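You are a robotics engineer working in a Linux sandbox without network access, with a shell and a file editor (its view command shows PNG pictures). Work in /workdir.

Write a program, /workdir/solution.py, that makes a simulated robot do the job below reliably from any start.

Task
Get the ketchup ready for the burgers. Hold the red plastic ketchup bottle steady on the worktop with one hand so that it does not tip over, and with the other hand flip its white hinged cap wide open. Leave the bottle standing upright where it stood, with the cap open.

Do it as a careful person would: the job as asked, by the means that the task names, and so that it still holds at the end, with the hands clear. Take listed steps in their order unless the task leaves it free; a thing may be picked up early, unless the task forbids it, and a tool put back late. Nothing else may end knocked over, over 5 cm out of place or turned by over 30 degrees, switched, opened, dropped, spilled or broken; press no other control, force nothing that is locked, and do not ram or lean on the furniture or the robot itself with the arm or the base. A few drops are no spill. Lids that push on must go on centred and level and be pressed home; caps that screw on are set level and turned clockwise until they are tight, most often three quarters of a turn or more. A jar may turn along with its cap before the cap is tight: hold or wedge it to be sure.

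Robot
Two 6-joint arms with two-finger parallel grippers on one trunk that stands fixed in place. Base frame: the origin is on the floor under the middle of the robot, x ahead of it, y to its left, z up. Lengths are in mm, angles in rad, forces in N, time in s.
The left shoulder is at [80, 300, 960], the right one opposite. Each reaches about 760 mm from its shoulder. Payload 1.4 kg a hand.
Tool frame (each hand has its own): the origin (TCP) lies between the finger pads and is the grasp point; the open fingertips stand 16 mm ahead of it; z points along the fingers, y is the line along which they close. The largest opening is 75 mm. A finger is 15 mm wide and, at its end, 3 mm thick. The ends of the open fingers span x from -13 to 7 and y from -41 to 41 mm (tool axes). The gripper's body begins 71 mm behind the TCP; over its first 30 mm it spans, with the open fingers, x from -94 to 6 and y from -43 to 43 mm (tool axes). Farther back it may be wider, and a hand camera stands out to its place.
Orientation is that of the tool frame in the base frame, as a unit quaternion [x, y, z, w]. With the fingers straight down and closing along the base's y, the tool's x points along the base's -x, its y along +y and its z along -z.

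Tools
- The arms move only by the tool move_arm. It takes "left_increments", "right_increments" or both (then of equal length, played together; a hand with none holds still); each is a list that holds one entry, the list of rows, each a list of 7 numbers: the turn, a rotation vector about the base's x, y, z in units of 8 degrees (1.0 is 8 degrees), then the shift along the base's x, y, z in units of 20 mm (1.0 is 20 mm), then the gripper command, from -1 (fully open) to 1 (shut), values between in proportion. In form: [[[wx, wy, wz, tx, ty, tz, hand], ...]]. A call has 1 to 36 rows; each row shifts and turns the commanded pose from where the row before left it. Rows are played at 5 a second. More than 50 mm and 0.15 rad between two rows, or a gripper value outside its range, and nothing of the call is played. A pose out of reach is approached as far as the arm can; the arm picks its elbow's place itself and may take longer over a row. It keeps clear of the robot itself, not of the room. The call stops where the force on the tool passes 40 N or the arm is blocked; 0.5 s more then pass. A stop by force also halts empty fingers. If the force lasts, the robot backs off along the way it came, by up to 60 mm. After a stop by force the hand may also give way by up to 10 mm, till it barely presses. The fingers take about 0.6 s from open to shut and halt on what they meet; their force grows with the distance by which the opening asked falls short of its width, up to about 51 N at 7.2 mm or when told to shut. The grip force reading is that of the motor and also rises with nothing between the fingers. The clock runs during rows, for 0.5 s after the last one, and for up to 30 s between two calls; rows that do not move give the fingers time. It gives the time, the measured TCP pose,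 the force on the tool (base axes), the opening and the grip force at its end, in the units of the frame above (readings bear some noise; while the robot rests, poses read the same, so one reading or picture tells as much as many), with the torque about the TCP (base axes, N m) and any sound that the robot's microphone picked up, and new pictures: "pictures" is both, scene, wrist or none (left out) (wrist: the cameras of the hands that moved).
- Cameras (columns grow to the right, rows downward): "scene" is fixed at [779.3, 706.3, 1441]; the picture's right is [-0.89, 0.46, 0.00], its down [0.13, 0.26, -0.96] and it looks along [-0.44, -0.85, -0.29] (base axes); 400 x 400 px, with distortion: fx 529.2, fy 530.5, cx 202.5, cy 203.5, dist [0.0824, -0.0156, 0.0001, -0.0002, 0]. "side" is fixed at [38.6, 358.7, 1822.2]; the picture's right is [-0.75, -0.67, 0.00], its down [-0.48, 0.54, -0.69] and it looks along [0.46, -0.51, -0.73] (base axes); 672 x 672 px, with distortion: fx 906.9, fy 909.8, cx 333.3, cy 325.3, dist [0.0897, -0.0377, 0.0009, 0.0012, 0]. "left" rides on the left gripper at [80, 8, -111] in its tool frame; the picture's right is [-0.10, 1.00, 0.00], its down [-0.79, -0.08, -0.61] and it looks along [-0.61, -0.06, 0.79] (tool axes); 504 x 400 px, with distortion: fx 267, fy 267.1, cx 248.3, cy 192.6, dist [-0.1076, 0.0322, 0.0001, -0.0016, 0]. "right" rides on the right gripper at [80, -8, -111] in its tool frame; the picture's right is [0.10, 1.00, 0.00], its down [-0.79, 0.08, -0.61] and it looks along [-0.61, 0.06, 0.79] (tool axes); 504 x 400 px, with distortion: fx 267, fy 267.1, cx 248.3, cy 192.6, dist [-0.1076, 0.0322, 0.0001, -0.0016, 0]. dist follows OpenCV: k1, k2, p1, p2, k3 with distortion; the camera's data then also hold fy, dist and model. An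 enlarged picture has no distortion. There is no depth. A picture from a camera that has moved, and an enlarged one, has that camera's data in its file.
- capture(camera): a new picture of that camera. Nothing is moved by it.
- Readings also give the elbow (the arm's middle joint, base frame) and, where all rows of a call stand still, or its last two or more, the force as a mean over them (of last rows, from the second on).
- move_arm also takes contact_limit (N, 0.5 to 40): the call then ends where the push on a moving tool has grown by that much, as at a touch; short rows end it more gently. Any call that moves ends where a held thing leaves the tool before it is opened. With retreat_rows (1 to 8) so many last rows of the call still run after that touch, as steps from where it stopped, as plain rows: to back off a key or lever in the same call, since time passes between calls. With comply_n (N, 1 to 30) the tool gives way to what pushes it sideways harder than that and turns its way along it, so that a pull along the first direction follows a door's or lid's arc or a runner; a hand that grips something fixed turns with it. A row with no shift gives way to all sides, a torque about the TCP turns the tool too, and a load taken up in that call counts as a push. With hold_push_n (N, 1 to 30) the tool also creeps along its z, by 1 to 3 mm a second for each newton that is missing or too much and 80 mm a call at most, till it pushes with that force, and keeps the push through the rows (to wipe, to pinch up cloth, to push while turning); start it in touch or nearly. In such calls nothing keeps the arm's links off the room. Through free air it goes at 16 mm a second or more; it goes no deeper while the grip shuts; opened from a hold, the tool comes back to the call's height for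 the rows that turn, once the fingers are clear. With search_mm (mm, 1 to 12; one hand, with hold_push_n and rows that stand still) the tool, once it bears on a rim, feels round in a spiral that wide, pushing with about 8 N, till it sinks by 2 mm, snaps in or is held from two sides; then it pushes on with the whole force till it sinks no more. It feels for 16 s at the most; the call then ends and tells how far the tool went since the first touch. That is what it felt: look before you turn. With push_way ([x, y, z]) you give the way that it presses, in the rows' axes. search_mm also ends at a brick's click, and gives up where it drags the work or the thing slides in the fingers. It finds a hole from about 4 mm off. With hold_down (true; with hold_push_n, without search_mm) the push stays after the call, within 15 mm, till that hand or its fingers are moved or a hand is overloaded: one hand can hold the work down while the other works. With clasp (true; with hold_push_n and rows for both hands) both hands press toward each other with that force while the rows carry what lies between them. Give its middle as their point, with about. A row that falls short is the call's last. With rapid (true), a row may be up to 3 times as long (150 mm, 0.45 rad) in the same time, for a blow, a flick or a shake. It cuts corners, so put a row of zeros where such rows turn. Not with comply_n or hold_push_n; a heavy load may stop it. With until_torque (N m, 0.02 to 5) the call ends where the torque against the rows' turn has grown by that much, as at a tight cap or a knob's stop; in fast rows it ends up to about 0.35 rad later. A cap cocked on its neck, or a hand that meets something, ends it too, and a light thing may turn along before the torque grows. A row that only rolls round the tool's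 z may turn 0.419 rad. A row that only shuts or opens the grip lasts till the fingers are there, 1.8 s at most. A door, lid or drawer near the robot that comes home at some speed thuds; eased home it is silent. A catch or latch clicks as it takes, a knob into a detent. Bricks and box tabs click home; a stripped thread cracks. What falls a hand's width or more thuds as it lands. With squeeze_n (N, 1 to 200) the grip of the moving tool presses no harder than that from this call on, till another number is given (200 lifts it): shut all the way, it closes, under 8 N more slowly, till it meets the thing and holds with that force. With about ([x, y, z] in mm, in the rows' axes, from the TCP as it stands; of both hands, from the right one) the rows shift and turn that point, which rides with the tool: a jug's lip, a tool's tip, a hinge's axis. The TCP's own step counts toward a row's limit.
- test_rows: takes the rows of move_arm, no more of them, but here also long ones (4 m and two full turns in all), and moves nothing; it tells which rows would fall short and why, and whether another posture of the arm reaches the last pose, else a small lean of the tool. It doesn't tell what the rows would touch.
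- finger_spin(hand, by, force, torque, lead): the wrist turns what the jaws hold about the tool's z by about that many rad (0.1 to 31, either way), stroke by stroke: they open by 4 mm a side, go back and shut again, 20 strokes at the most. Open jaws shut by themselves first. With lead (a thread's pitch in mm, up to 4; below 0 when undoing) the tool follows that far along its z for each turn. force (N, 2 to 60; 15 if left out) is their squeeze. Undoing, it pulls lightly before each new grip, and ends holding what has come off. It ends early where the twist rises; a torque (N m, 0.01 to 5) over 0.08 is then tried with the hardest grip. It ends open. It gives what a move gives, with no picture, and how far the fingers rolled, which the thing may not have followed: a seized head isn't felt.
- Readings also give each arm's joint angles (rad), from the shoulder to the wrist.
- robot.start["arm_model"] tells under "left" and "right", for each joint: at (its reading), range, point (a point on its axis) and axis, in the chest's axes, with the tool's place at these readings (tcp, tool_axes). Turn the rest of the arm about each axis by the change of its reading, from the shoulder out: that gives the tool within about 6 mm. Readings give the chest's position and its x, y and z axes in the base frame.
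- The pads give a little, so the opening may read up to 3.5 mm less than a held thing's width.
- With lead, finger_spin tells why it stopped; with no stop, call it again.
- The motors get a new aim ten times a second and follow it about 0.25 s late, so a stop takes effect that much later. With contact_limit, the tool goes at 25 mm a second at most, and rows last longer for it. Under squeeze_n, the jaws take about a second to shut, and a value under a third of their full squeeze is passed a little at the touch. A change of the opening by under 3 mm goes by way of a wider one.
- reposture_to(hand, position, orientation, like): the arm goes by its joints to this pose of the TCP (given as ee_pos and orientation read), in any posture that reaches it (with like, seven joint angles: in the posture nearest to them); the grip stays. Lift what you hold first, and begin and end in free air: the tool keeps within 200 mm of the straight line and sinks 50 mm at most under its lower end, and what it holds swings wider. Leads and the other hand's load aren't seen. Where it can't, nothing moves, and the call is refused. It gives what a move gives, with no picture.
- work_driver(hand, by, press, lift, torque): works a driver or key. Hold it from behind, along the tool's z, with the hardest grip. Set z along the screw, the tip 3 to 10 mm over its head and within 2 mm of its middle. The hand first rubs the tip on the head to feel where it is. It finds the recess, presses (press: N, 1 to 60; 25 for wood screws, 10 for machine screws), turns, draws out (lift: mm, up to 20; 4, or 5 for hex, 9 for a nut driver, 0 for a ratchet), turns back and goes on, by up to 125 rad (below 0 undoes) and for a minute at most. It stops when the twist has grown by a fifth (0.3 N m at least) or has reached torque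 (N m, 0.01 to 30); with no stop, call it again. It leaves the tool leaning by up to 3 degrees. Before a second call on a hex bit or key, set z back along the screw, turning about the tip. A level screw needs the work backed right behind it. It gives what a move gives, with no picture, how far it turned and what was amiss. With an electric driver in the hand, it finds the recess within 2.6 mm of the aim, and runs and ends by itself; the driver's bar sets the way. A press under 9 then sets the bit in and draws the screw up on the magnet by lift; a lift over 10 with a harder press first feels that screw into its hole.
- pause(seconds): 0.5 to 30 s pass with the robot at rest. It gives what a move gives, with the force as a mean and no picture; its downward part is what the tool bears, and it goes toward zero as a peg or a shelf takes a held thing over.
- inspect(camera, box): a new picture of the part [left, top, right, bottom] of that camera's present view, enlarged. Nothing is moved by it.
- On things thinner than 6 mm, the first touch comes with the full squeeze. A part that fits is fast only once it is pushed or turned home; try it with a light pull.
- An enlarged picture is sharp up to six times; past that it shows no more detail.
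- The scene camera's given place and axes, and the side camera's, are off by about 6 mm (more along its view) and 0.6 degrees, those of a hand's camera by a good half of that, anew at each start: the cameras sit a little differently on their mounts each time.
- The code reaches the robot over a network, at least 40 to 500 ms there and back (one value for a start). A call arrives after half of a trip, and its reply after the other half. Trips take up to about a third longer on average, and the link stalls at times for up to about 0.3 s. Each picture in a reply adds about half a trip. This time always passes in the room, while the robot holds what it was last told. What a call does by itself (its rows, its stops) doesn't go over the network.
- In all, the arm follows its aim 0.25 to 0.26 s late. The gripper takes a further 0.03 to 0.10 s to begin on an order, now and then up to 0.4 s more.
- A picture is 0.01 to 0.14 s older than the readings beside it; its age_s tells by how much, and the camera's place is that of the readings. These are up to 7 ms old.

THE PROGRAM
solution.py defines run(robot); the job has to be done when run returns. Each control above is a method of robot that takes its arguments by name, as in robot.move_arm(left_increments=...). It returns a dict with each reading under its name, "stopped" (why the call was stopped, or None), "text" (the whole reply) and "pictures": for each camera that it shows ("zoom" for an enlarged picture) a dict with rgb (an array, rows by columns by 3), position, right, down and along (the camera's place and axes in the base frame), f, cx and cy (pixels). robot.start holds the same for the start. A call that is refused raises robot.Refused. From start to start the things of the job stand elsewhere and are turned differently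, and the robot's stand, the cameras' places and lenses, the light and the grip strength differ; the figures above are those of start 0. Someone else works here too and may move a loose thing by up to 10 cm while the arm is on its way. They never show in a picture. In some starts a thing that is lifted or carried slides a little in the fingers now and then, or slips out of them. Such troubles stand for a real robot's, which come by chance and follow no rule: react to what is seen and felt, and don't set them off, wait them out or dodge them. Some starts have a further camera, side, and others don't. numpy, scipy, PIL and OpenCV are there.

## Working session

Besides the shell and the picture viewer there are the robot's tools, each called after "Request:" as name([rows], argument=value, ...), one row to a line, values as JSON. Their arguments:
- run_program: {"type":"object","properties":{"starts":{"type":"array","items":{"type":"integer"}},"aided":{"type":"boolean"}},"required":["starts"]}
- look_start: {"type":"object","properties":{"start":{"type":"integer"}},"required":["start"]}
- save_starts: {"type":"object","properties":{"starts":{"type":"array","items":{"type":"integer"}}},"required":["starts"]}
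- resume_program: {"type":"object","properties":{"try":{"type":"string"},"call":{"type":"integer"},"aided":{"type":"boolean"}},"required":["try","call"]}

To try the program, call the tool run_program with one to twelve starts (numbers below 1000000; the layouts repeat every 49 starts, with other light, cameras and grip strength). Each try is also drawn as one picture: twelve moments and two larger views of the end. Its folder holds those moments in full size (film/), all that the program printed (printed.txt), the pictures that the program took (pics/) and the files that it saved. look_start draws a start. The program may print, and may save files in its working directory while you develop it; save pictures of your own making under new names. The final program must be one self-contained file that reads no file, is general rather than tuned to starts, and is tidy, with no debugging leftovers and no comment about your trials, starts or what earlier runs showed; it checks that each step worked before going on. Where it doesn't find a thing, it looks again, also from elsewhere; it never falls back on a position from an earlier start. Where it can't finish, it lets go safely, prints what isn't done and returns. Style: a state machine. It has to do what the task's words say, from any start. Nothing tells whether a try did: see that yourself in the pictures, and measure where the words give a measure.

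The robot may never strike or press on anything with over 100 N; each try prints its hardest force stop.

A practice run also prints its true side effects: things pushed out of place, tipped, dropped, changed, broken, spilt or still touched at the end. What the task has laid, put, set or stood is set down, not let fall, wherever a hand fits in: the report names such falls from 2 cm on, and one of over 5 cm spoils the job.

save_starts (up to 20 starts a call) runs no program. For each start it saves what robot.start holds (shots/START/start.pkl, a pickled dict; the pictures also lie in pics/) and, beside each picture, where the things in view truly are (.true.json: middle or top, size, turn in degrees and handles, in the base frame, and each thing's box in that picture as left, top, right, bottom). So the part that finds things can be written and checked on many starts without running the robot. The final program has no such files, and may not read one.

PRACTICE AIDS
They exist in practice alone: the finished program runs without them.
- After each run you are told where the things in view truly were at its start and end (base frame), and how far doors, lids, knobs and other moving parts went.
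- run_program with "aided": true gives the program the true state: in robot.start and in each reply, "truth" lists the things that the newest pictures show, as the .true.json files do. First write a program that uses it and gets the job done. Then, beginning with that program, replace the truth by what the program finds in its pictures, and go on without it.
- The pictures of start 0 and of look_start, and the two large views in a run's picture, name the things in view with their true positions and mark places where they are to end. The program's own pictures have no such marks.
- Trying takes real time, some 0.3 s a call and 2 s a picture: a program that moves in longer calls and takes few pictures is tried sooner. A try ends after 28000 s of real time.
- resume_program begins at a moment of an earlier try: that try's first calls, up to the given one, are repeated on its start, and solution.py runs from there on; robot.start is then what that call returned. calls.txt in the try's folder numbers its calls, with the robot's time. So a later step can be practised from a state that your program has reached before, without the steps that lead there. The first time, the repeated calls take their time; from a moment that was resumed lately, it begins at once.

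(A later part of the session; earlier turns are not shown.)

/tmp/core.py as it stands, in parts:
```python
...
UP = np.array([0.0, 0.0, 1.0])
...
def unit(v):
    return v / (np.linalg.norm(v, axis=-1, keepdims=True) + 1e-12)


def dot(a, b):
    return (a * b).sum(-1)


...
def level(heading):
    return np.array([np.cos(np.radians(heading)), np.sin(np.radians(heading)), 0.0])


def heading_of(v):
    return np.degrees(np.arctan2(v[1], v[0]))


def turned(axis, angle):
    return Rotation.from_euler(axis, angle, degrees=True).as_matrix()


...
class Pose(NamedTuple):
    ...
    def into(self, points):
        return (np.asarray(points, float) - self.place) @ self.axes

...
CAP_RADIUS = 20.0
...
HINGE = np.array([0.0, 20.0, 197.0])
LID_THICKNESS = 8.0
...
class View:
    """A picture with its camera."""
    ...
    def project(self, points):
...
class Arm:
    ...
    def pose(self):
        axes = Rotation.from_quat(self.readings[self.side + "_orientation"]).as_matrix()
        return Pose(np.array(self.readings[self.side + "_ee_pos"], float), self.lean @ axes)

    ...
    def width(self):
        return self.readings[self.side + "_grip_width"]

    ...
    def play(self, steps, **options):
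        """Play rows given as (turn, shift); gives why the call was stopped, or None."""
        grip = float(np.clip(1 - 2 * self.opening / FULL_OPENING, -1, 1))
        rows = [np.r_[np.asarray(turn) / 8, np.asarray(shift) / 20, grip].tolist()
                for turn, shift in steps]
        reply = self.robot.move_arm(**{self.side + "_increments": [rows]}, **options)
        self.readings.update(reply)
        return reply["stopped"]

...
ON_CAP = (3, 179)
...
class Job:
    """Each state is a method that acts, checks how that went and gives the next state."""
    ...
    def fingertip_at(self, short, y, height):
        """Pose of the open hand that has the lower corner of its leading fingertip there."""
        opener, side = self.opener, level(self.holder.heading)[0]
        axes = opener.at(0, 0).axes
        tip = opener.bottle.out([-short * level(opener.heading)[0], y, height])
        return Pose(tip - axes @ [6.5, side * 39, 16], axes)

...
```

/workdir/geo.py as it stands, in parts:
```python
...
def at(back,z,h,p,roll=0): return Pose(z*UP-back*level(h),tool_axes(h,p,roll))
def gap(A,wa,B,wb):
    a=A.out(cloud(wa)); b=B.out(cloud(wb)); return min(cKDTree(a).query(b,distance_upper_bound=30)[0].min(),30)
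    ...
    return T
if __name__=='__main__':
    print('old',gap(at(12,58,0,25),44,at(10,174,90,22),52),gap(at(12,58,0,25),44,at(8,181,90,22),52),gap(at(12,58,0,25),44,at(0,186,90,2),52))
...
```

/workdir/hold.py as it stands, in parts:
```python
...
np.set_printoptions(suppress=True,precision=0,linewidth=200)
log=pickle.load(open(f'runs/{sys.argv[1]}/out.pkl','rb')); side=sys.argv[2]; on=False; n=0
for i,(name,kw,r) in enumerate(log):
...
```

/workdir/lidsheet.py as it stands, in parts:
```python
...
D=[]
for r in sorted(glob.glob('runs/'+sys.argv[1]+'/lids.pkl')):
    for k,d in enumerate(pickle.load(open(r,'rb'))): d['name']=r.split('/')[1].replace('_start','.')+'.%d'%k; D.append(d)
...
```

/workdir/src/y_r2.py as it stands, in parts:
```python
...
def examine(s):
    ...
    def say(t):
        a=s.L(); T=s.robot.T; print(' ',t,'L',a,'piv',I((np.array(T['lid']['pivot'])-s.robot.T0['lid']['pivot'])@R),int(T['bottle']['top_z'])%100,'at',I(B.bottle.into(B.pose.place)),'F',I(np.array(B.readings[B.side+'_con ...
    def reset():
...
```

View /workdir/pics/a.png

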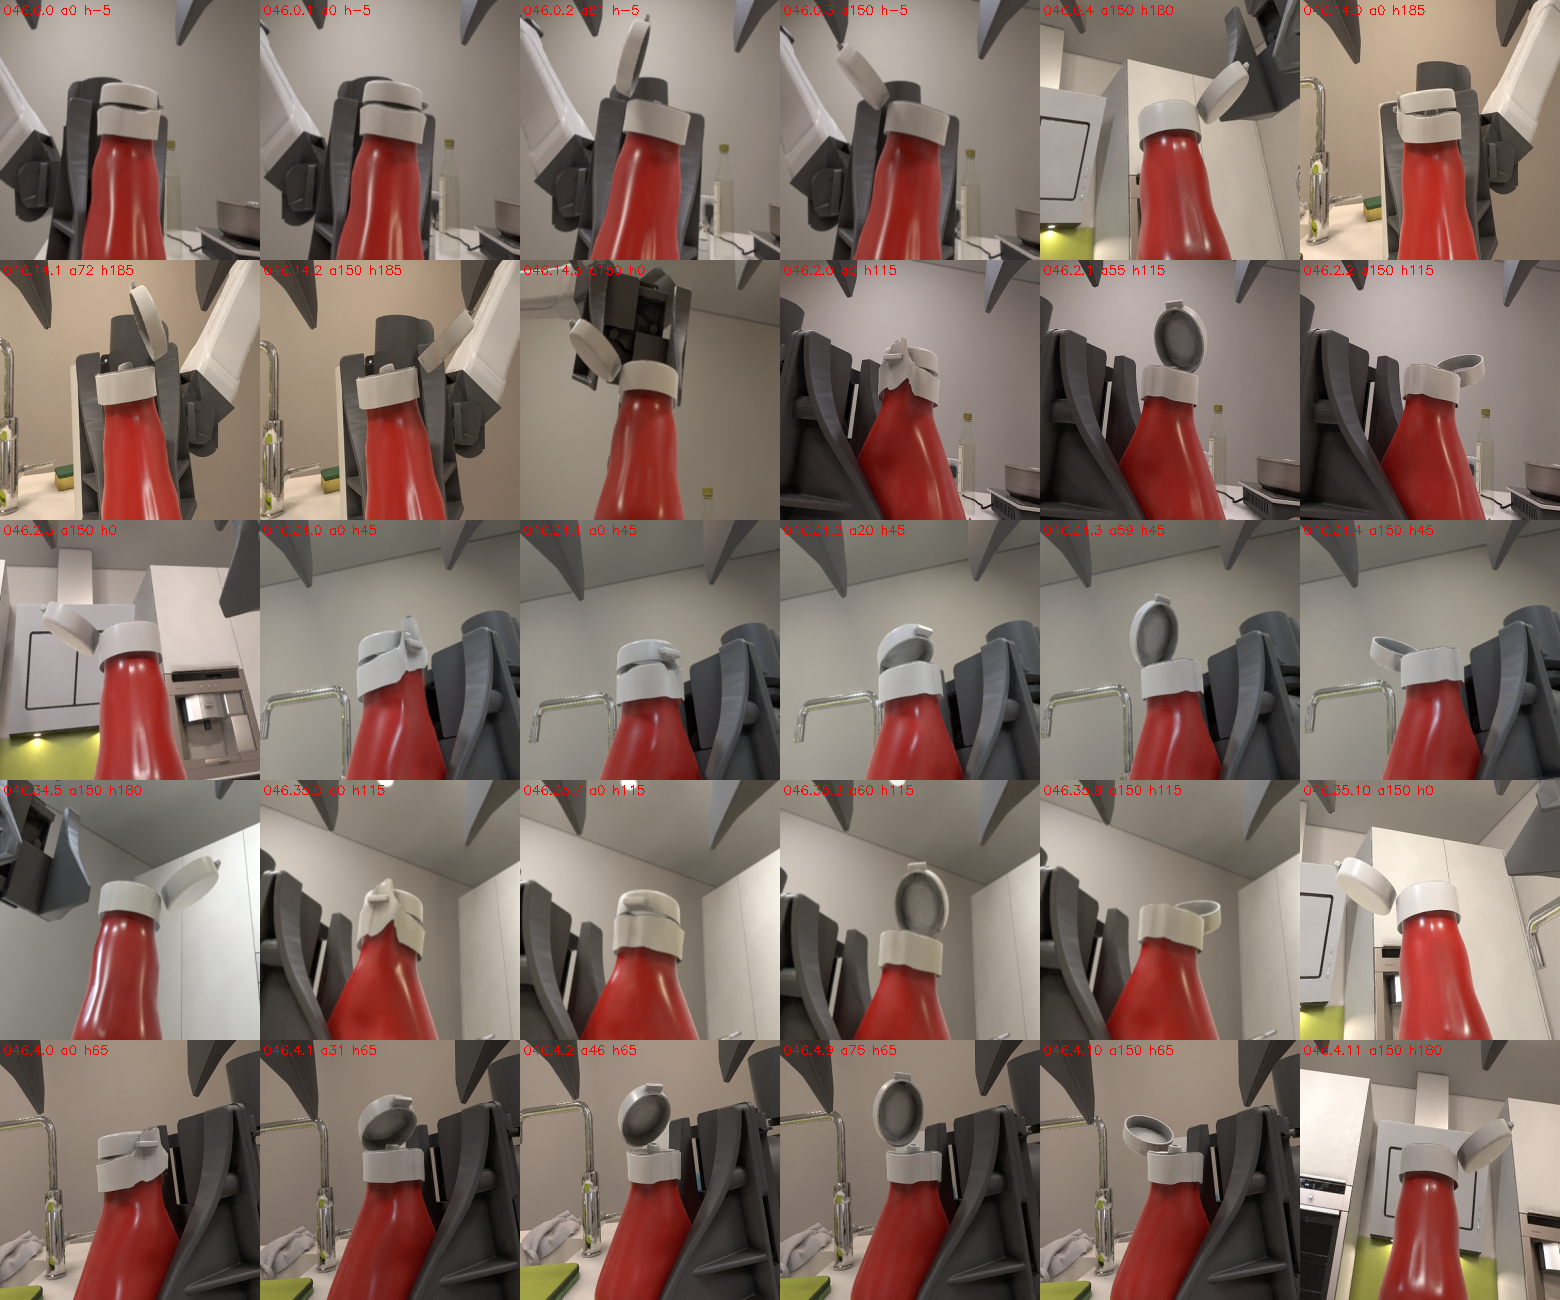

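```bash
cd /workdir; cat > src/b_lid.py <<'E'


def lid_outline(eye, angle):
    """The lid's rims as seen from eye (bottle frame): pairs of neighbouring points on them."""
    lid = Pose(HINGE, turned("x", -angle))
    middle = np.array([0, -CAP_RADIUS, 0])
    sight = lid.into(eye) - middle
    outward = np.array([level(bearing) for bearing in range(0, 361, 6)])
    near = outward[1:] @ sight > CAP_RADIUS
    pairs = []
    for height, facing in ((0, sight[2] < 0), (LID_THICKNESS, sight[2] > LID_THICKNESS)):
        rim = lid.out(middle + CAP_RADIUS * outward + height * UP)
        pairs.append(np.stack([rim[:-1], rim[1:]], 1)[near | facing])
    pairs = np.vstack(pairs)
    line = pairs[:, :1] + unit(eye - pairs[:, :1]) * np.arange(2, 90, 1.5)[:, None]
    hidden = (np.hypot(line[..., 0], line[..., 1]) < CAP_RADIUS + 1) & (line[..., 2] < HINGE[2])
    return pairs[~hidden.any(1)]


def lid_scores(view, bottle, P=dict()):
    scale = view.scale(bottle.out(HINGE))
    image = np.log(cv2.GaussianBlur(view.rgb.astype(np.float32), (0, 0), P.get('blur',0.4) * scale) + 20)
    gx, gy = (cv2.Sobel(image, -1, *order) * scale / 8 for order in ((1, 0), (0, 1)))
    doubled = ((gx + 1j * gy) ** 2).mean(2)
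    doubled /= np.abs(doubled) + P.get('soft',0.02) ** 2
    steps = np.arange(-P.get('span',6), P.get('span',6)+0.1, 1.0)
    shifts = np.array(list(product(steps, steps)))
    out=[]
    for angle in LID_ANGLES:
        ends = view.project(bottle.out(lid_outline(bottle.into(view.eye), angle)))
        tangent = (ends[:, 1] - ends[:, 0]) @ [1, 1j] / scale
        u, v = np.clip(ends.mean(1) + scale * shifts[:, None] + 0.5, 0, view.size - 1).astype(int).T
        match = np.maximum(-(doubled[v, u].T * np.exp(-2j * np.angle(tangent))).real, 0) ** P.get('pow',3)
        s = (match - P.get('base',0.3)) @ np.abs(tangent) - P.get('pen',0.3) * dot(shifts, shifts)
        out.append((s.max(), *shifts[s.argmax()]))
    return np.array(out)

LID_ANGLES = np.arange(0, 160, 3)
E
cat > t_lid.py <<'E'
import sys,glob,pickle,time; sys.path.insert(0,'/tmp')
from core import *
exec(open('src/b_lid.py').read())
def load(pats):
    D=[]
    for p in pats:
      for r in sorted(glob.glob('runs/'+p+'/lids.pkl')):
        for k,d in enumerate(pickle.load(open(r,'rb'))): d['name']=r.split('/')[1].replace('_start','.')+'.%d'%k; D.append(d)
    return D
def one(a):
    d,P=a; return lid_scores(View(d['view']),Pose(*d['bottle']),P)
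def cls(a): return np.digitize(a,[10,50,138])
def draw(L,w=300,n=5):
    ims=[]
    for d,s in L:
        v=View(d['view']); b=Pose(*d['bottle']); k=s[:,0].argmax(); im=v.rgb[...,::-1].copy(); sc=v.scale(b.out(HINGE))
        for a,sh,c in ((d['angle'],0,(0,255,0)),(LID_ANGLES[k],s[k,1:],(255,0,0))):
            for p in v.project(b.out(lid_outline(b.into(v.eye),a)[:,0]))+sh*sc: cv2.circle(im,tuple(int(x) for x in p),1,c,-1)
        c=v.project(b.out([0,10,205.])); h=int(55*sc); im=cv2.getRectSubPix(im,(2*h,2*h),tuple(map(float,c)))
        im=cv2.resize(im[::-1,::-1].copy(),(w,w),interpolation=cv2.INTER_AREA)
        cv2.putText(im,'%s a%d e%d s%d'%(d['name'],d['angle'],LID_ANGLES[k],s[k,0]),(3,14),0,0.45,(0,0,255),1); ims.append(im)
    while len(ims)%n: ims.append(ims[0]*0)
    cv2.imwrite('pics/a.png',np.vstack([np.hstack(ims[i:i+n]) for i in range(0,len(ims),n)]))
if __name__=='__main__':
    from multiprocessing import Pool
    D=load(sys.argv[1].split(','))
    for P in eval(sys.argv[2]) if len(sys.argv)>2 else [{}]:
        t=time.time()
        with Pool() as p: S=p.map(one,[(d,P) for d in D])
        e=np.array([LID_ANGLES[s[:,0].argmax()] for s in S]); a=np.array([d['angle'] for d in D]); err=e-a
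        mar=np.array([s[abs(LID_ANGLES-x)<=12,0].max()-s[abs(LID_ANGLES-x)>15,0].max() for s,x in zip(S,a)])
        print(P,len(D),'bad',[(int((abs(err)>12)[cls(a)==c].sum()),int((cls(a)==c).sum()),round(np.median(err[cls(a)==c]),1)) for c in range(4)],'margin',np.percentile(mar,[2,5,10,50]).round(1),'%.0fs'%(time.time()-t))
    bad=[(D[i],S[i]) for i in np.argsort(mar)[:20]]; draw(bad)
E
nproc; python3 t_lid.py '04[3456]*'
```

```text
2
{} 145 bad [(0, 45, np.float64(0.0)), (4, 37, np.float64(-3.0)), (5, 33, np.float64(-2.3)), (8, 30, np.float64(-1.5))] margin [-6.6 -4.6 -1.9 19.9] 5s
```

View /workdir/pics/a.png

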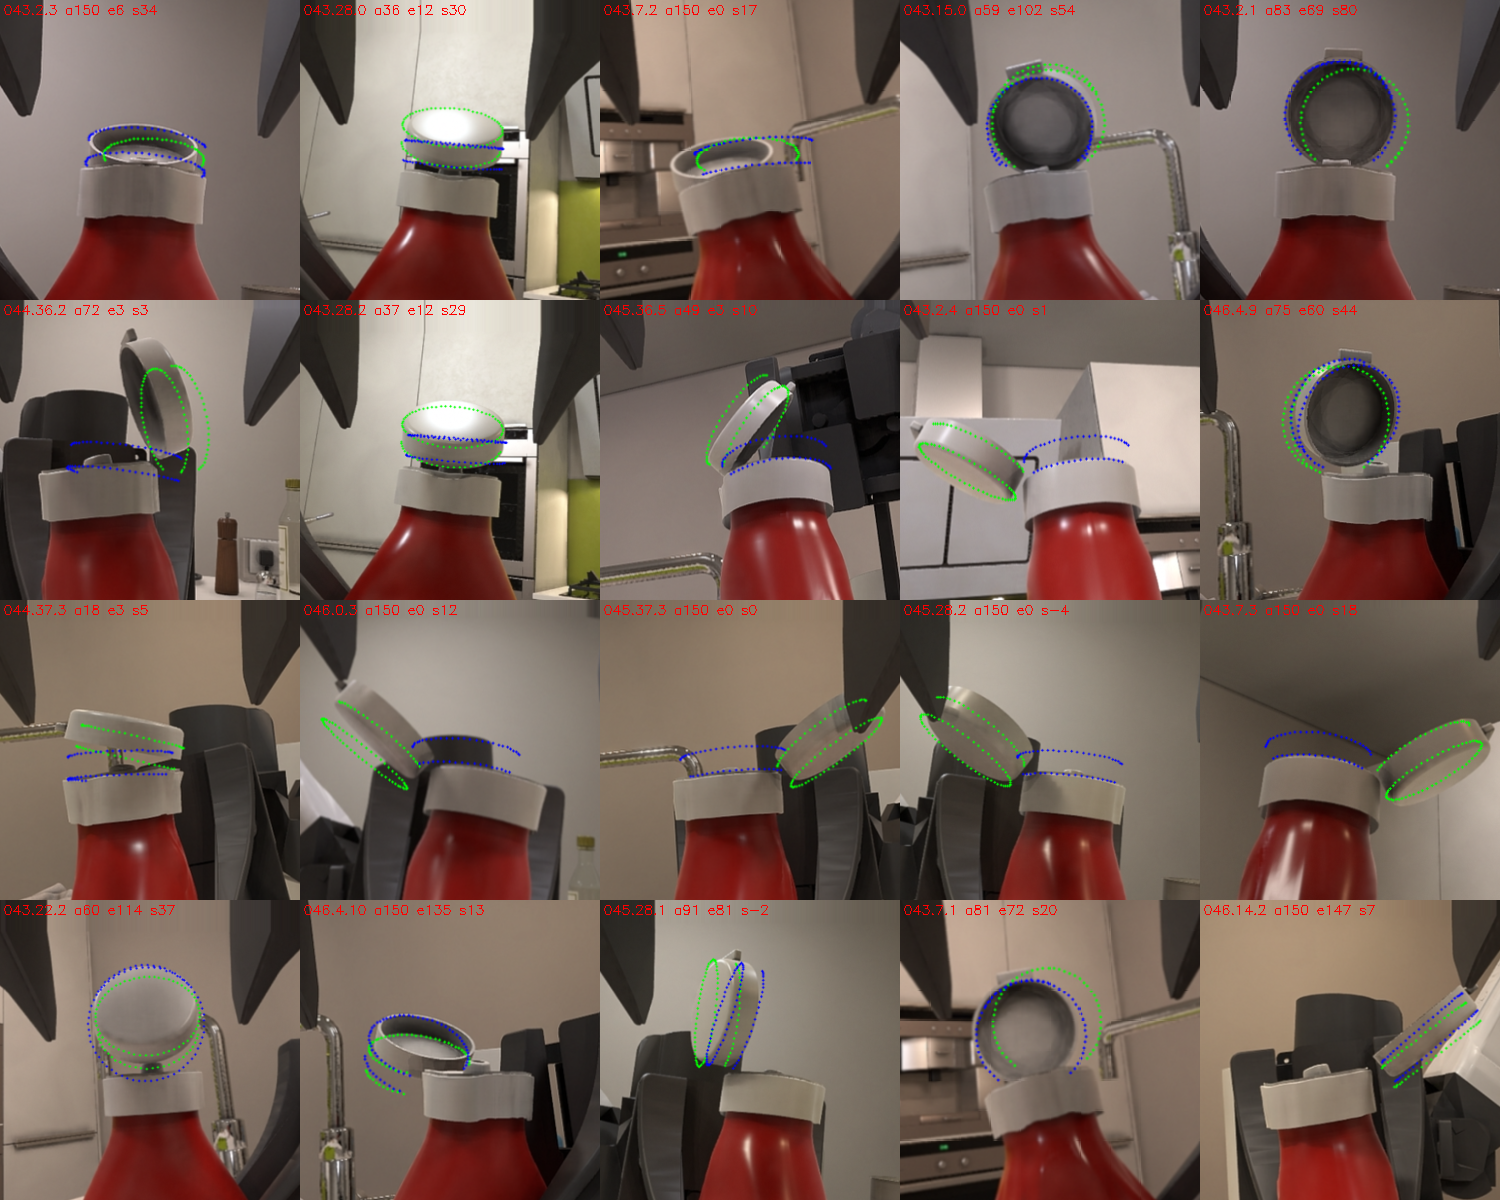

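```bash
cd /workdir; python3 - <<'E'
import json,glob,pickle,numpy as np
L=pickle.load(open('runs/046_start14/out.pkl','rb'))
seen=set()
for n,kw,r in L:
    for t in r.get('truth') or []:
        if 'ketchup' in t['name']:
            k=(t['name'],round(t.get('now',0)))
            if k not in seen: seen.add(k); print({a:b for a,b in t.items() if a not in('box',)})
E
cat > src/b_lid.py <<'E'


def lid_outline(eye, angle, P={}):
    """The lid's rims as seen from eye (bottle frame): pairs of neighbouring points on them."""
    lid = Pose(HINGE+[0,P.get('hy',0),P.get('hz',0)], turned("x", -angle))
    middle = np.array([0, -P.get('m',20), 0])
    sight = lid.into(eye) - middle
    outward = np.array([level(bearing) for bearing in range(0, 361, 6)])
    near = outward[1:] @ sight > CAP_RADIUS
    pairs = []
    lo,hi=P.get('lo',0),P.get('hi',8)
    for height, facing in ((lo, sight[2] < lo), (hi, sight[2] > hi)):
        rim = lid.out(middle + P.get('r',20) * outward + height * UP)
        pairs.append(np.stack([rim[:-1], rim[1:]], 1)[near | facing])
    if P.get('sides',1):
      for way in outward[1:][near != np.roll(near, -1)]:
        wall = lid.out(middle + P.get('r',20) * way + np.linspace(lo, hi, 5)[:, None] * UP)
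        pairs.append(np.stack([wall[:-1], wall[1:]], 1))
    pairs = np.vstack(pairs)
    line = pairs[:, :1] + unit(eye - pairs[:, :1]) * np.arange(0, 90, 1.5)[:, None]
    hidden = (np.hypot(line[..., 0], line[..., 1]) < CAP_RADIUS + 2) & (line[..., 2] < HINGE[2]+P.get('hide',2.5))
    return pairs[~hidden.any(1)]


def lid_scores(view, bottle, P=dict(),angles=None):
    scale = view.scale(bottle.out(HINGE))
    image = np.log(cv2.GaussianBlur(view.rgb.astype(np.float32), (0, 0), P.get('blur',0.4) * scale) + 20)
    gx, gy = (cv2.Sobel(image, -1, *order) * scale / 8 for order in ((1, 0), (0, 1)))
    doubled = ((gx + 1j * gy) ** 2).mean(2)
    doubled /= np.abs(doubled) + P.get('soft',0.02) ** 2
    steps = np.arange(-P.get('span',6), P.get('span',6)+0.1, 1.0)
    shifts = np.array(list(product(steps, steps)))
    out=[]
    for angle in LID_ANGLES if angles is None else angles:
        ends = view.project(bottle.out(lid_outline(bottle.into(view.eye), angle,P)))
        tangent = (ends[:, 1] - ends[:, 0]) @ [1, 1j] / scale
        u, v = np.clip(ends.mean(1) + scale * shifts[:, None] + 0.5, 0, view.size - 1).astype(int).T
        match = np.maximum(-(doubled[v, u].T * np.exp(-2j * np.angle(tangent))).real, 0) ** P.get('pow',3)
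        s = (match - P.get('base',0.3)) @ np.abs(tangent) - P.get('pen',0.3) * dot(shifts, shifts)
        out.append((s.max(), *shifts[s.argmax()]))
    return np.array(out)

LID_ANGLES = np.arange(0, 160, 3)
E
cat > t_lid2.py <<'E'
from t_lid import *
from multiprocessing import Pool
D=[d for d in load(['04[3456]*']) if d['angle']>5]
def f1(a): return lid_scores(View(D[a[0]]['view']),Pose(*D[a[0]]['bottle']),a[1],[D[a[0]]['angle']])[0,0]
P=dict(hy=0,hz=0,m=20,lo=0,hi=8,r=20,soft=0.012)
with Pool() as p:
    f=lambda P:np.mean(p.map(f1,[(i,P) for i in range(len(D))]))
    best=f(P); print(best)
    for step in (1,1,.5):
        for k in ('hz','hi','lo','hy','m','r'):
            for s in (step,-step):
                Q=dict(P); Q[k]+=s; v=f(Q)
                if v>best: best=v;P=Q;break
        print(best,P)
E
python3 t_lid2.py
```

```text
{'name': 'tomato ketchup bottle', 'centre': [465.0, -37.0, 1008.0], 'size': [82.0, 52.0, 195.0], 'yaw': 78.0, 'tilt': 0, 'foot_top_z': [910.0, 1105.0]}
{'name': 'tomato ketchup bottle flip lid', 'centre': [465.0, -37.0, 1110.0], 'handles': [[486.0, -42.0, 1107.0]], 'moves': 'turns', 'axis': [-0.21, -0.98, 0.0], 'pivot': [445.0, -33.0, 1107.0], 'now': -0.0, 'shut_open': [0.0, 150.0]}
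{'name': 'tomato ketchup bottle flip lid', 'centre': [459.0, -38.0, 1114.0], 'handles': [[480.0, -38.0, 1114.0]], 'moves': 'turns', 'axis': [0.0, -1.0, -0.01], 'pivot': [439.0, -38.0, 1107.0], 'now': 8.1, 'shut_open': [0.0, 150.0]}
{'name': 'tomato ketchup bottle flip lid', 'centre': [458.0, -38.0, 1113.0], 'handles': [[480.0, -38.0, 1113.0]], 'moves': 'turns', 'axis': [0.0, -1.0, -0.01], 'pivot': [439.0, -38.0, 1107.0], 'now': 7.3, 'shut_open': [0.0, 150.0]}
{'name': 'tomato ketchup bottle flip lid', 'centre': [440.0, -38.0, 1127.0], 'handles': [[447.0, -38.0, 1148.0]], 'moves': 'turns', 'axis': [0.03, -1.0, 0.0], 'pivot': [441.0, -38.0, 1106.0], 'now': 82.7, 'shut_open': [0.0, 150.0]}
{'name': 'tomato ketchup bottle flip lid', 'centre': [443.0, -38.0, 1126.0], 'handles': [[454.0, -38.0, 1146.0]], 'moves': 'turns', 'axis': [0.04, -1.0, 0.0], 'pivot': [440.0, -38.0, 1106.0], 'now': 72.6, 'shut_open': [0.0, 150.0]}
{'name': 'tomato ketchup bottle flip lid', 'centre': [430.0, -36.0, 1121.0], 'handles': [[421.0, -36.0, 1141.0]], 'moves': 'turns', 'axis': [0.02, -1.0, 0.01], 'pivot': [444.0, -36.0, 1106.0], 'now': 123.9, 'shut_open': [0.0, 150.0]}
{'name': 'tomato ketchup bottle flip lid', 'centre': [429.0, -36.0, 1119.0], 'handles': [[418.0, -36.0, 1138.0]], 'moves': 'turns', 'axis': [0.02, -1.0, 0.01], 'pivot': [445.0, -36.0, 1106.0], 'now': 130.4, 'shut_open': [0.0, 150.0]}
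{'name': 'tomato ketchup bottle flip lid', 'centre': [425.0, -36.0, 1113.0], 'handles': [[409.0, -37.0, 1128.0]], 'moves': 'turns', 'axis': [0.02, -1.0, 0.01], 'pivot': [445.0, -36.0, 1106.0], 'now': 150.0, 'shut_open': [0.0, 150.0]}
31.095852214569494
39.989455842379655 {'hy': 1, 'hz': 1, 'm': 20, 'lo': -1, 'hi': 9, 'r': 20, 'soft': 0.012}
40.17031795276828 {'hy': 1, 'hz': 2, 'm': 20, 'lo': -1, 'hi': 9, 'r': 20, 'soft': 0.012}
41.03077770727269 {'hy': 0.5, 'hz': 2, 'm': 20.5, 'lo': -1, 'hi': 9.5, 'r': 19.5, 'soft': 0.012}
```

```bash
cd /workdir; python3 t_lid.py '04[456]*' '[dict(hy=.5,hz=1.5,m=20.5,lo=-1,hi=9.5,r=19.7,soft=s,base=b,pow=p,blur=bl) for s,b,p,bl in ((.02,.3,3,.4),(.012,.3,3,.4),(.008,.3,3,.4),(.005,.3,3,.4),(.008,.2,5,.4),(.008,.25,3,.6),(.005,.3,5,.6),(.008,.25,3,.4))]' | sed 's/np.float64//g'
```

```text
{'hy': 0.5, 'hz': 1.5, 'm': 20.5, 'lo': -1, 'hi': 9.5, 'r': 19.7, 'soft': 0.02, 'base': 0.3, 'pow': 3, 'blur': 0.4} 94 bad [(0, 26, (0.0)), (0, 25, (-0.7)), (2, 19, (-3.3)), (0, 24, (0.0))] margin [ 9.9 14.1 16.6 32.3] 4s
{'hy': 0.5, 'hz': 1.5, 'm': 20.5, 'lo': -1, 'hi': 9.5, 'r': 19.7, 'soft': 0.012, 'base': 0.3, 'pow': 3, 'blur': 0.4} 94 bad [(0, 26, (0.0)), (0, 25, (-1.0)), (2, 19, (-1.5)), (0, 24, (0.0))] margin [12.4 16.5 20.3 33.1] 4s
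{'hy': 0.5, 'hz': 1.5, 'm': 20.5, 'lo': -1, 'hi': 9.5, 'r': 19.7, 'soft': 0.008, 'base': 0.3, 'pow': 3, 'blur': 0.4} 94 bad [(0, 26, (0.0)), (0, 25, (-1.4)), (2, 19, (-1.5)), (0, 24, (0.0))] margin [13.  16.8 19.5 33. ] 4s
{'hy': 0.5, 'hz': 1.5, 'm': 20.5, 'lo': -1, 'hi': 9.5, 'r': 19.7, 'soft': 0.005, 'base': 0.3, 'pow': 3, 'blur': 0.4} 94 bad [(0, 26, (0.0)), (0, 25, (-1.4)), (1, 19, (-1.5)), (0, 24, (0.0))] margin [10.6 15.  18.3 31.4] 4s
{'hy': 0.5, 'hz': 1.5, 'm': 20.5, 'lo': -1, 'hi': 9.5, 'r': 19.7, 'soft': 0.008, 'base': 0.2, 'pow': 5, 'blur': 0.4} 94 bad [(0, 26, (0.0)), (0, 25, (-1.0)), (1, 19, (-1.5)), (0, 24, (0.0))] margin [12.3 17.2 19.  33.7] 3s
{'hy': 0.5, 'hz': 1.5, 'm': 20.5, 'lo': -1, 'hi': 9.5, 'r': 19.7, 'soft': 0.008, 'base': 0.25, 'pow': 3, 'blur': 0.6} 94 bad [(0, 26, (0.0)), (0, 25, (-1.4)), (0, 19, (-3.2)), (0, 24, (0.0))] margin [11.9 13.3 18.6 32.7] 3s
{'hy': 0.5, 'hz': 1.5, 'm': 20.5, 'lo': -1, 'hi': 9.5, 'r': 19.7, 'soft': 0.005, 'base': 0.3, 'pow': 5, 'blur': 0.6} 94 bad [(0, 26, (0.0)), (0, 25, (-1.0)), (0, 19, (-2.3)), (0, 24, (0.0))] margin [11.7 15.8 18.3 34.5] 3s
{'hy': 0.5, 'hz': 1.5, 'm': 20.5, 'lo': -1, 'hi': 9.5, 'r': 19.7, 'soft': 0.008, 'base': 0.25, 'pow': 3, 'blur': 0.4} 94 bad [(0, 26, (0.0)), (0, 25, (-1.4)), (2, 19, (-1.5)), (0, 24, (0.0))] margin [13.  17.3 19.4 32.9] 3s
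```

View /workdir/pics/a.png

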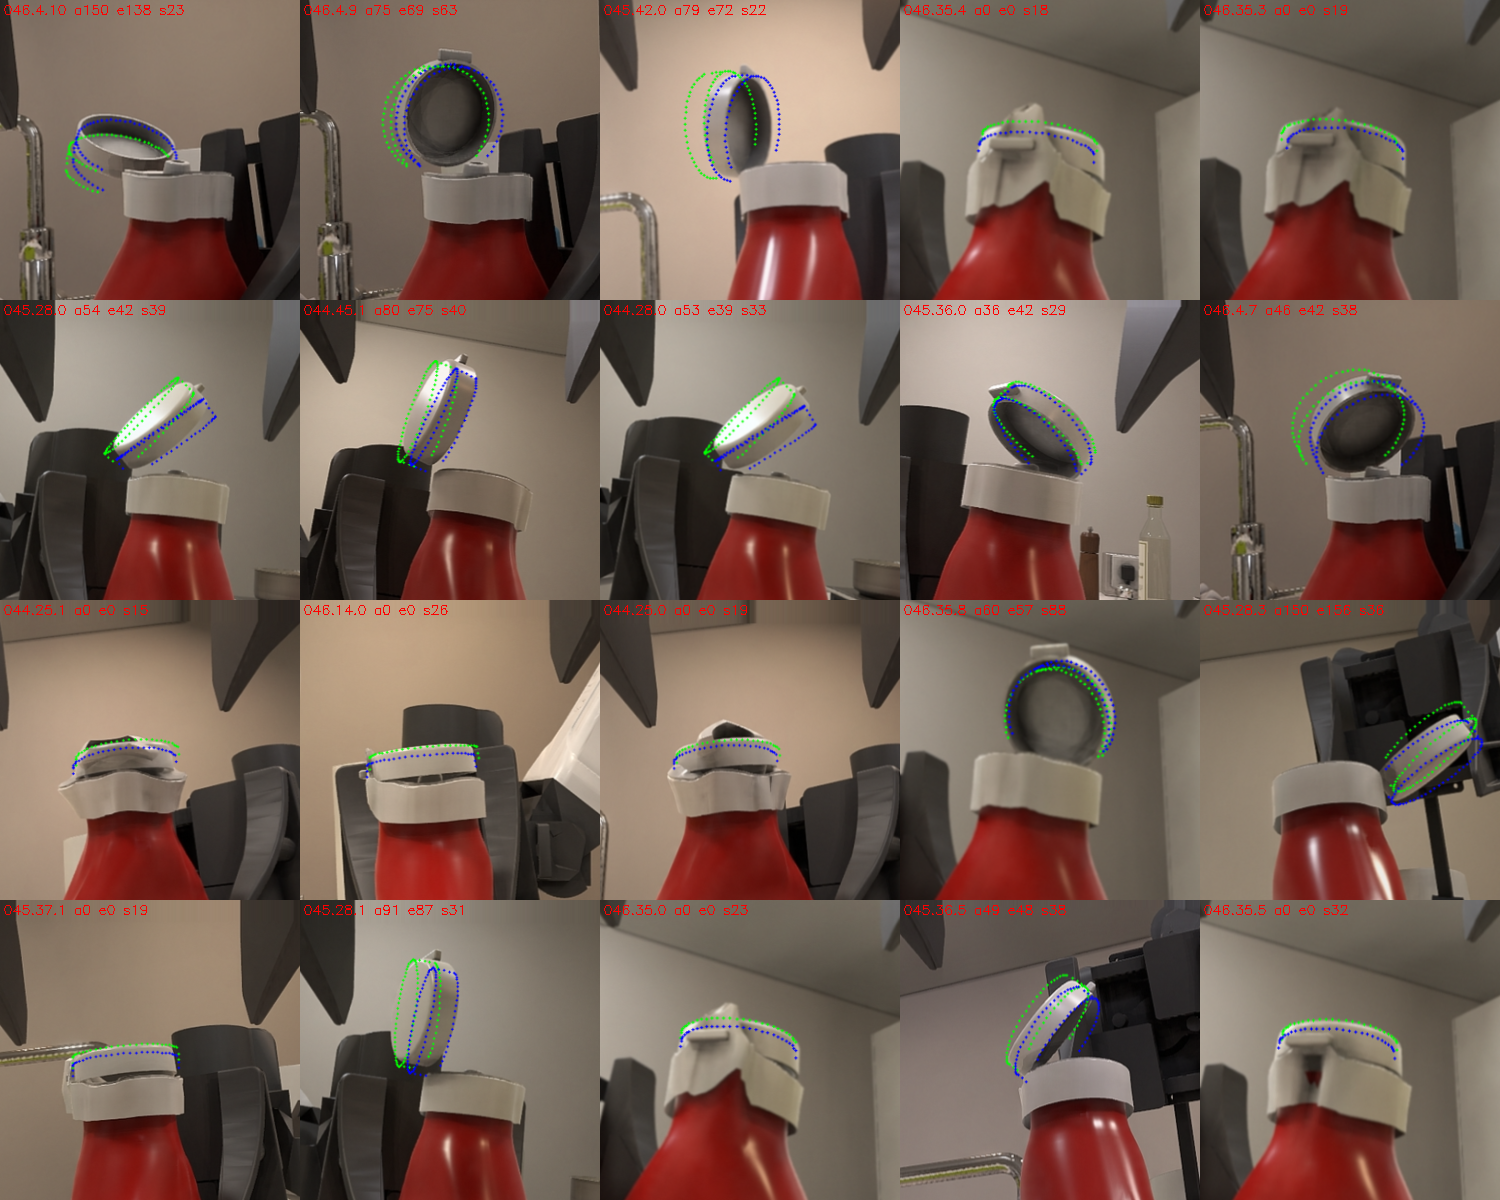

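```bash
cd /workdir; python3 t_lid.py '03[5-9]*,04[0-3]*' '[dict(hy=.5,hz=1.5,m=20.5,lo=-1,hi=9.5,r=19.7,soft=s,base=b,pow=p,blur=bl) for s,b,p,bl in ((.006,.27,4,.55),)]' | sed 's/np.float64//g'
cat > trace.py <<'E'
import sys,pickle,glob; sys.path.insert(0,'/tmp')
from core import *
np.set_printoptions(suppress=True,precision=0,linewidth=200)
L=pickle.load(open(f'runs/{sys.argv[1]}/out.pkl','rb')); side=sys.argv[2] if len(sys.argv)>2 else None
lo,hi=(int(sys.argv[3]),int(sys.argv[4])) if len(sys.argv)>3 else (0,999)
I=lambda v:str([int(round(float(x))) for x in v]).replace(' ','')
last=None
for i,(n,kw,r) in enumerate(L):
    if not lo<=i<=hi: continue
    T={t['name'].split()[-1]:t for t in r.get('truth') or []}
    if 'lid' in T and 'bottle' in T:
        s=(T['bottle']['centre'],T['lid']['pivot'],int(heading_of(T['lid']['axis'])+180),round(T['lid']['axis'][2],2),T['lid']['now'],T['bottle'].get('top_z'))
        if last is None or np.abs(np.subtract(s[0],last[0])).max()>2 or abs(s[4]-last[4])>3: print(i,'   truth',*s); last=s
    for sd in ('left','right'):
        if sd+'_increments' in kw and side in (sd,'both'):
            rows=np.array(kw[sd+'_increments'][0]); R=Rotation.from_quat(r[sd+'_orientation'])
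            print(i,sd[0],len(rows),I(rows[:,:3].sum(0)*8),I(rows[:,3:6].sum(0)*20),'->',I(r[sd+'_ee_pos']),I(R.as_euler('ZYZ',degrees=True)-[0,90,0]),'w%.0f'%r[sd+'_grip_width'],'F',I(r[sd+'_contact_force']),(r['stopped'] or '')[:40])
E
python3 trace.py 046_start4 right 12 999
```

```text
{'hy': 0.5, 'hz': 1.5, 'm': 20.5, 'lo': -1, 'hi': 9.5, 'r': 19.7, 'soft': 0.006, 'base': 0.27, 'pow': 4, 'blur': 0.55} 422 bad [(33, 310, (8.7)), (2, 51, (0.5)), (15, 48, (-1.1)), (2, 13, (-2.8))] margin [-7.3 -2.5  1.  15.3] 15s
12    truth [484.0, 46.0, 1008.0] [484.0, 26.0, 1107.0] 178 0.0 -0.0 None
12 r 11 [10,-33,-37] [136,223,-34] -> [364,55,1056] [0,1,-2] w75 F [-1,-7,0] 
16 r 5 [0,-3,0] [55,-7,-26] -> [417,48,1030] [0,-1,-2] w75 F [-2,-4,0] 
18 r 5 [0,0,0] [67,-1,-1] -> [484,48,1034] [0,-2,-2] w75 F [-5,-6,0] 
19 r 1 [-1,1,0] [0,-1,-4] -> [484,48,1030] [0,-2,-2] w75 F [-1,-1,0] 
21 r 1 [0,0,0] [3,-4,1] -> [488,45,1031] [0,-2,-2] w75 F [-1,0,0] 
22 r 1 [0,0,0] [0,0,0] -> [488,48,1030] [1,-2,-2] w42 F [1,3,-1] 
23    truth [480.0, 56.0, 1009.0] [491.0, 40.0, 1106.0] 219 0.02 0.0 1124.0
23 r 9 [0,0,40] [1,-4,0] -> [485,54,1031] [42,-3,-2] w41 F [3,6,0] 
24    truth [477.0, 53.0, 1009.0] [488.0, 36.0, 1106.0] 221 0.04 0.1 1122.0
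24 r 2 [-3,1,-2] [3,-13,0] -> [482,49,1031] [43,0,-2] w41 F [1,7,1] 
25 r 2 [-1,0,-3] [6,-9,0] -> [483,46,1030] [42,0,-2] w40 F [0,6,-1] 
36    truth [476.0, 55.0, 1010.0] [482.0, 37.0, 1107.0] 221 0.07 8.1 1109.0
38    truth [470.0, 62.0, 1011.0] [474.0, 48.0, 1109.0] 227 0.07 23.0 1113.0
41    truth [477.0, 54.0, 1010.0] [485.0, 37.0, 1107.0] 222 0.06 23.6 1111.0
41 r 4 [-1,0,-6] [18,-20,-2] -> [480,51,1032] [43,0,-1] w40 F [-1,1,-1] 
45    truth [477.0, 54.0, 1010.0] [485.0, 36.0, 1107.0] 222 0.06 31.9 1111.0
46    truth [477.0, 54.0, 1010.0] [485.0, 36.0, 1107.0] 222 0.06 36.4 1111.0
53    truth [479.0, 50.0, 1009.0] [489.0, 34.0, 1106.0] 222 0.04 46.3 1108.0
58    truth [482.0, 45.0, 1009.0] [491.0, 31.0, 1106.0] 221 0.03 46.4 1108.0
58 r 2 [-1,-2,-2] [5,-6,2] -> [486,43,1029] [40,1,-3] w39 F [-3,0,0] 
62 r 1 [0,0,0] [2,-2,2] -> [489,40,1029] [40,1,-3] w39 F [2,2,-1] 
63    truth [485.0, 43.0, 1009.0] [493.0, 28.0, 1106.0] 220 0.04 46.4 1108.0
78 r 1 [1,0,0] [-1,2,3] -> [490,39,1028] [40,1,-3] w38 F [-1,0,0] 
90    truth [486.0, 40.0, 1009.0] [492.0, 26.0, 1107.0] 219 0.04 46.4 1109.0
95 r 1 [1,0,0] [-1,2,3] -> [489,39,1029] [40,1,-3] w38 F [0,1,0] 
111 r 1 [0,0,0] [-1,2,2] -> [489,40,1029] [40,1,-3] w38 F [0,0,-1] 
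127    truth [483.0, 39.0, 1010.0] [488.0, 24.0, 1107.0] 222 0.07 46.6 1109.0
161 r 1 [1,0,0] [-1,2,3] -> [490,39,1028] [40,1,-3] w38 F [-1,0,0] 
165 r 1 [1,0,0] [-1,1,3] -> [488,40,1029] [40,0,-3] w38 F [0,0,-2] 
176    truth [484.0, 39.0, 1009.0] [490.0, 22.0, 1107.0] 221 0.07 75.2 1109.0
184    truth [484.0, 39.0, 1009.0] [489.0, 24.0, 1107.0] 220 0.06 115.0 1109.0
185    truth [484.0, 39.0, 1009.0] [489.0, 24.0, 1107.0] 220 0.06 150.0 1109.0
193 r 9 [0,0,-40] [-1,4,0] -> [488,42,1031] [0,-1,-6] w38 F [-4,-7,-2] 
194    truth [491.0, 36.0, 1010.0] [489.0, 29.0, 1109.0] 178 0.01 150.0 1110.0
194 r 2 [0,0,0] [0,0,0] -> [488,40,1032] [0,-1,-5] w42 F [1,0,0] 
195 r 2 [0,0,0] [0,0,0] -> [489,40,1032] [0,-1,-6] w46 F [0,0,0] 
196 r 2 [0,0,0] [0,0,0] -> [488,40,1032] [0,-1,-6] w52 F [0,0,1] 
197    truth [492.0, 32.0, 1011.0] [492.0, 20.0, 1109.0] 178 0.0 150.0 1111.0
197 r 2 [0,0,0] [0,0,0] -> [488,40,1032] [0,-1,-6] w56 F [0,-1,1] 
198    truth [492.0, 24.0, 1010.0] [491.0, 5.0, 1107.0] 178 0.0 150.0 1109.0
198 r 1 [0,0,0] [0,0,0] -> [488,40,1032] [0,-1,-6] w75 F [0,0,0] 
199 r 8 [0,0,0] [-110,0,0] -> [381,48,1045] [0,-1,-6] w75 F [4,7,0] 
200 r 5 [4,-1,0] [12,-4,73] -> [391,44,1115] [0,-2,-3] w75 F [0,-1,-3] 
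```

View /workdir/runs/046_start4/film.png

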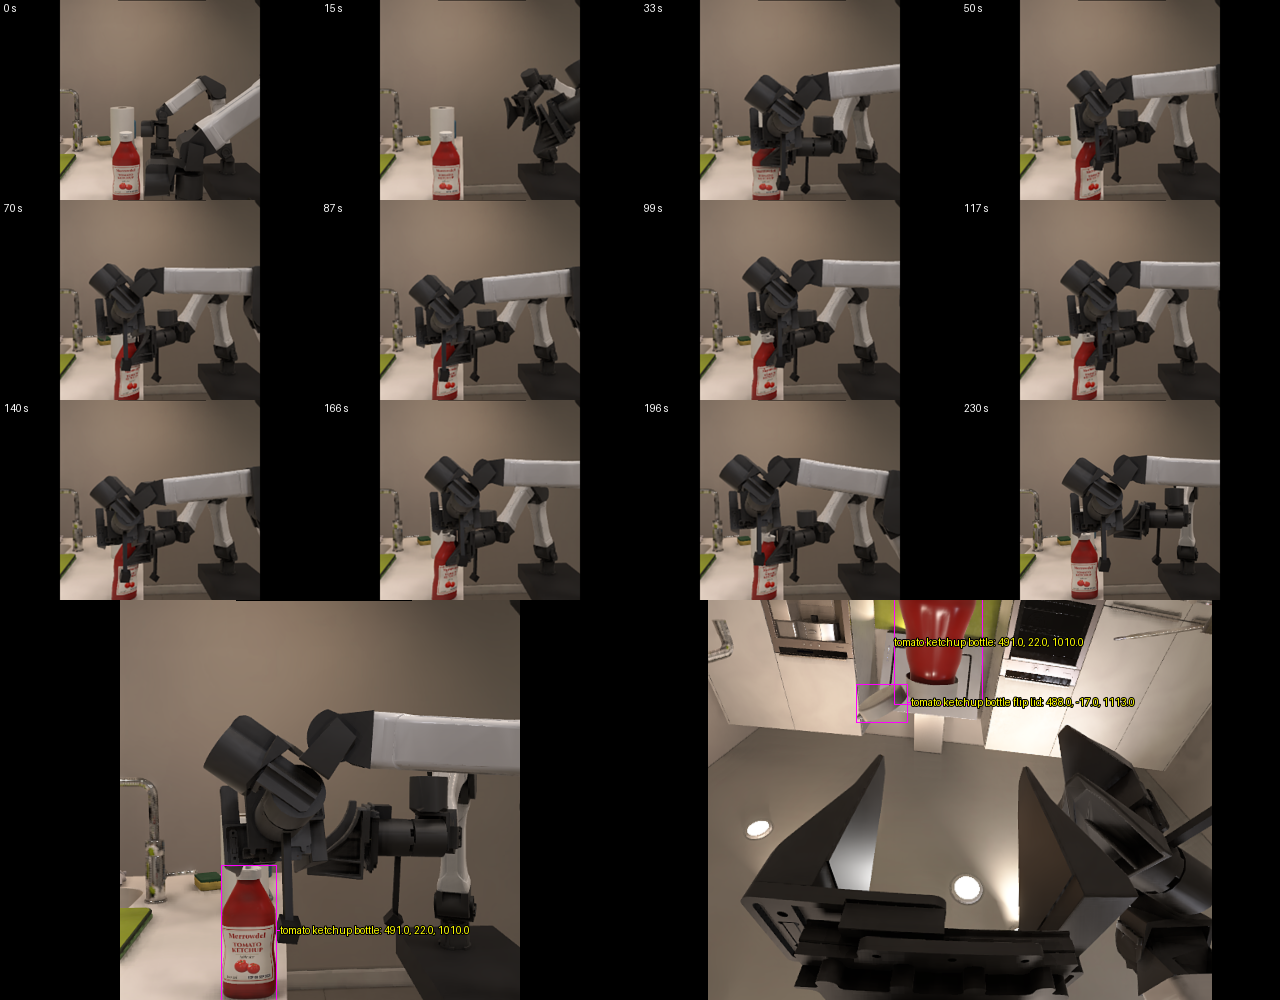

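```bash
cd /workdir; cat > t_gap2.py <<'E'
from geo import *
class R: start={}
j=Job(R()); b=Pose(np.zeros(3),np.eye(3))
for a in j.arms: a.bottle=b
j.holder,j.opener=A,B=j.arms; A.heading=0
for hb,hz in ((6,118),(10,116)):
  for pitch in (0,20):
    print(hb,hz,pitch,end=': ')
    for aside in (0,15,25,35,45,55,65,75,95,105,115):
        B.heading=90+aside; B.pitch=pitch
        PB=[(B.at(*ON_CAP),62),(B.at(*ON_CAP),56),(j.fingertip_at(-2,-22,172),75),(j.fingertip_at(-3,-22,202),75),(j.fingertip_at(-3,44,207),75)]
        print(aside,str([int(gap(A.at(hb,hz),42,p,w)) for p,w in PB]).replace(' ',''),end=' ')
    print()
E
python3 t_gap2.py
```

```text
6 118 0: 0 [0,0,21,30,25] 15 [1,0,25,30,30] 25 [3,4,26,30,30] 35 [4,7,25,30,30] 45 [5,8,25,30,30] 55 [6,8,25,30,30] 65 [9,10,25,30,30] 75 [12,13,25,30,30] 95 [16,16,26,30,30] 105 [12,13,17,27,30] 115 [9,10,6,14,30] 
6 118 20: 0 [0,0,26,30,30] 15 [1,3,26,30,30] 25 [3,5,26,30,30] 35 [4,6,25,30,30] 45 [4,6,25,30,30] 55 [5,6,25,30,30] 65 [7,8,25,30,30] 75 [11,11,25,30,30] 95 [15,15,26,30,30] 105 [11,11,17,26,30] 115 [7,8,5,13,30] 
10 116 0: 0 [0,0,25,30,29] 15 [1,4,29,30,30] 25 [6,9,30,30,30] 35 [8,11,30,30,30] 45 [9,12,30,30,30] 55 [10,12,30,30,30] 65 [13,14,30,30,30] 75 [17,17,30,30,30] 95 [20,21,30,30,30] 105 [17,17,20,30,30] 115 [13,14,9,18,30] 
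10 116 20: 0 [0,0,30,30,30] 15 [5,7,30,30,30] 25 [7,9,30,30,30] 35 [8,10,30,30,30] 45 [7,10,30,30,30] 55 [9,10,30,30,30] 65 [12,13,30,30,30] 75 [15,16,30,30,30] 95 [19,19,30,30,30] 105 [15,16,20,30,30] 115 [12,13,9,17,30] 
```

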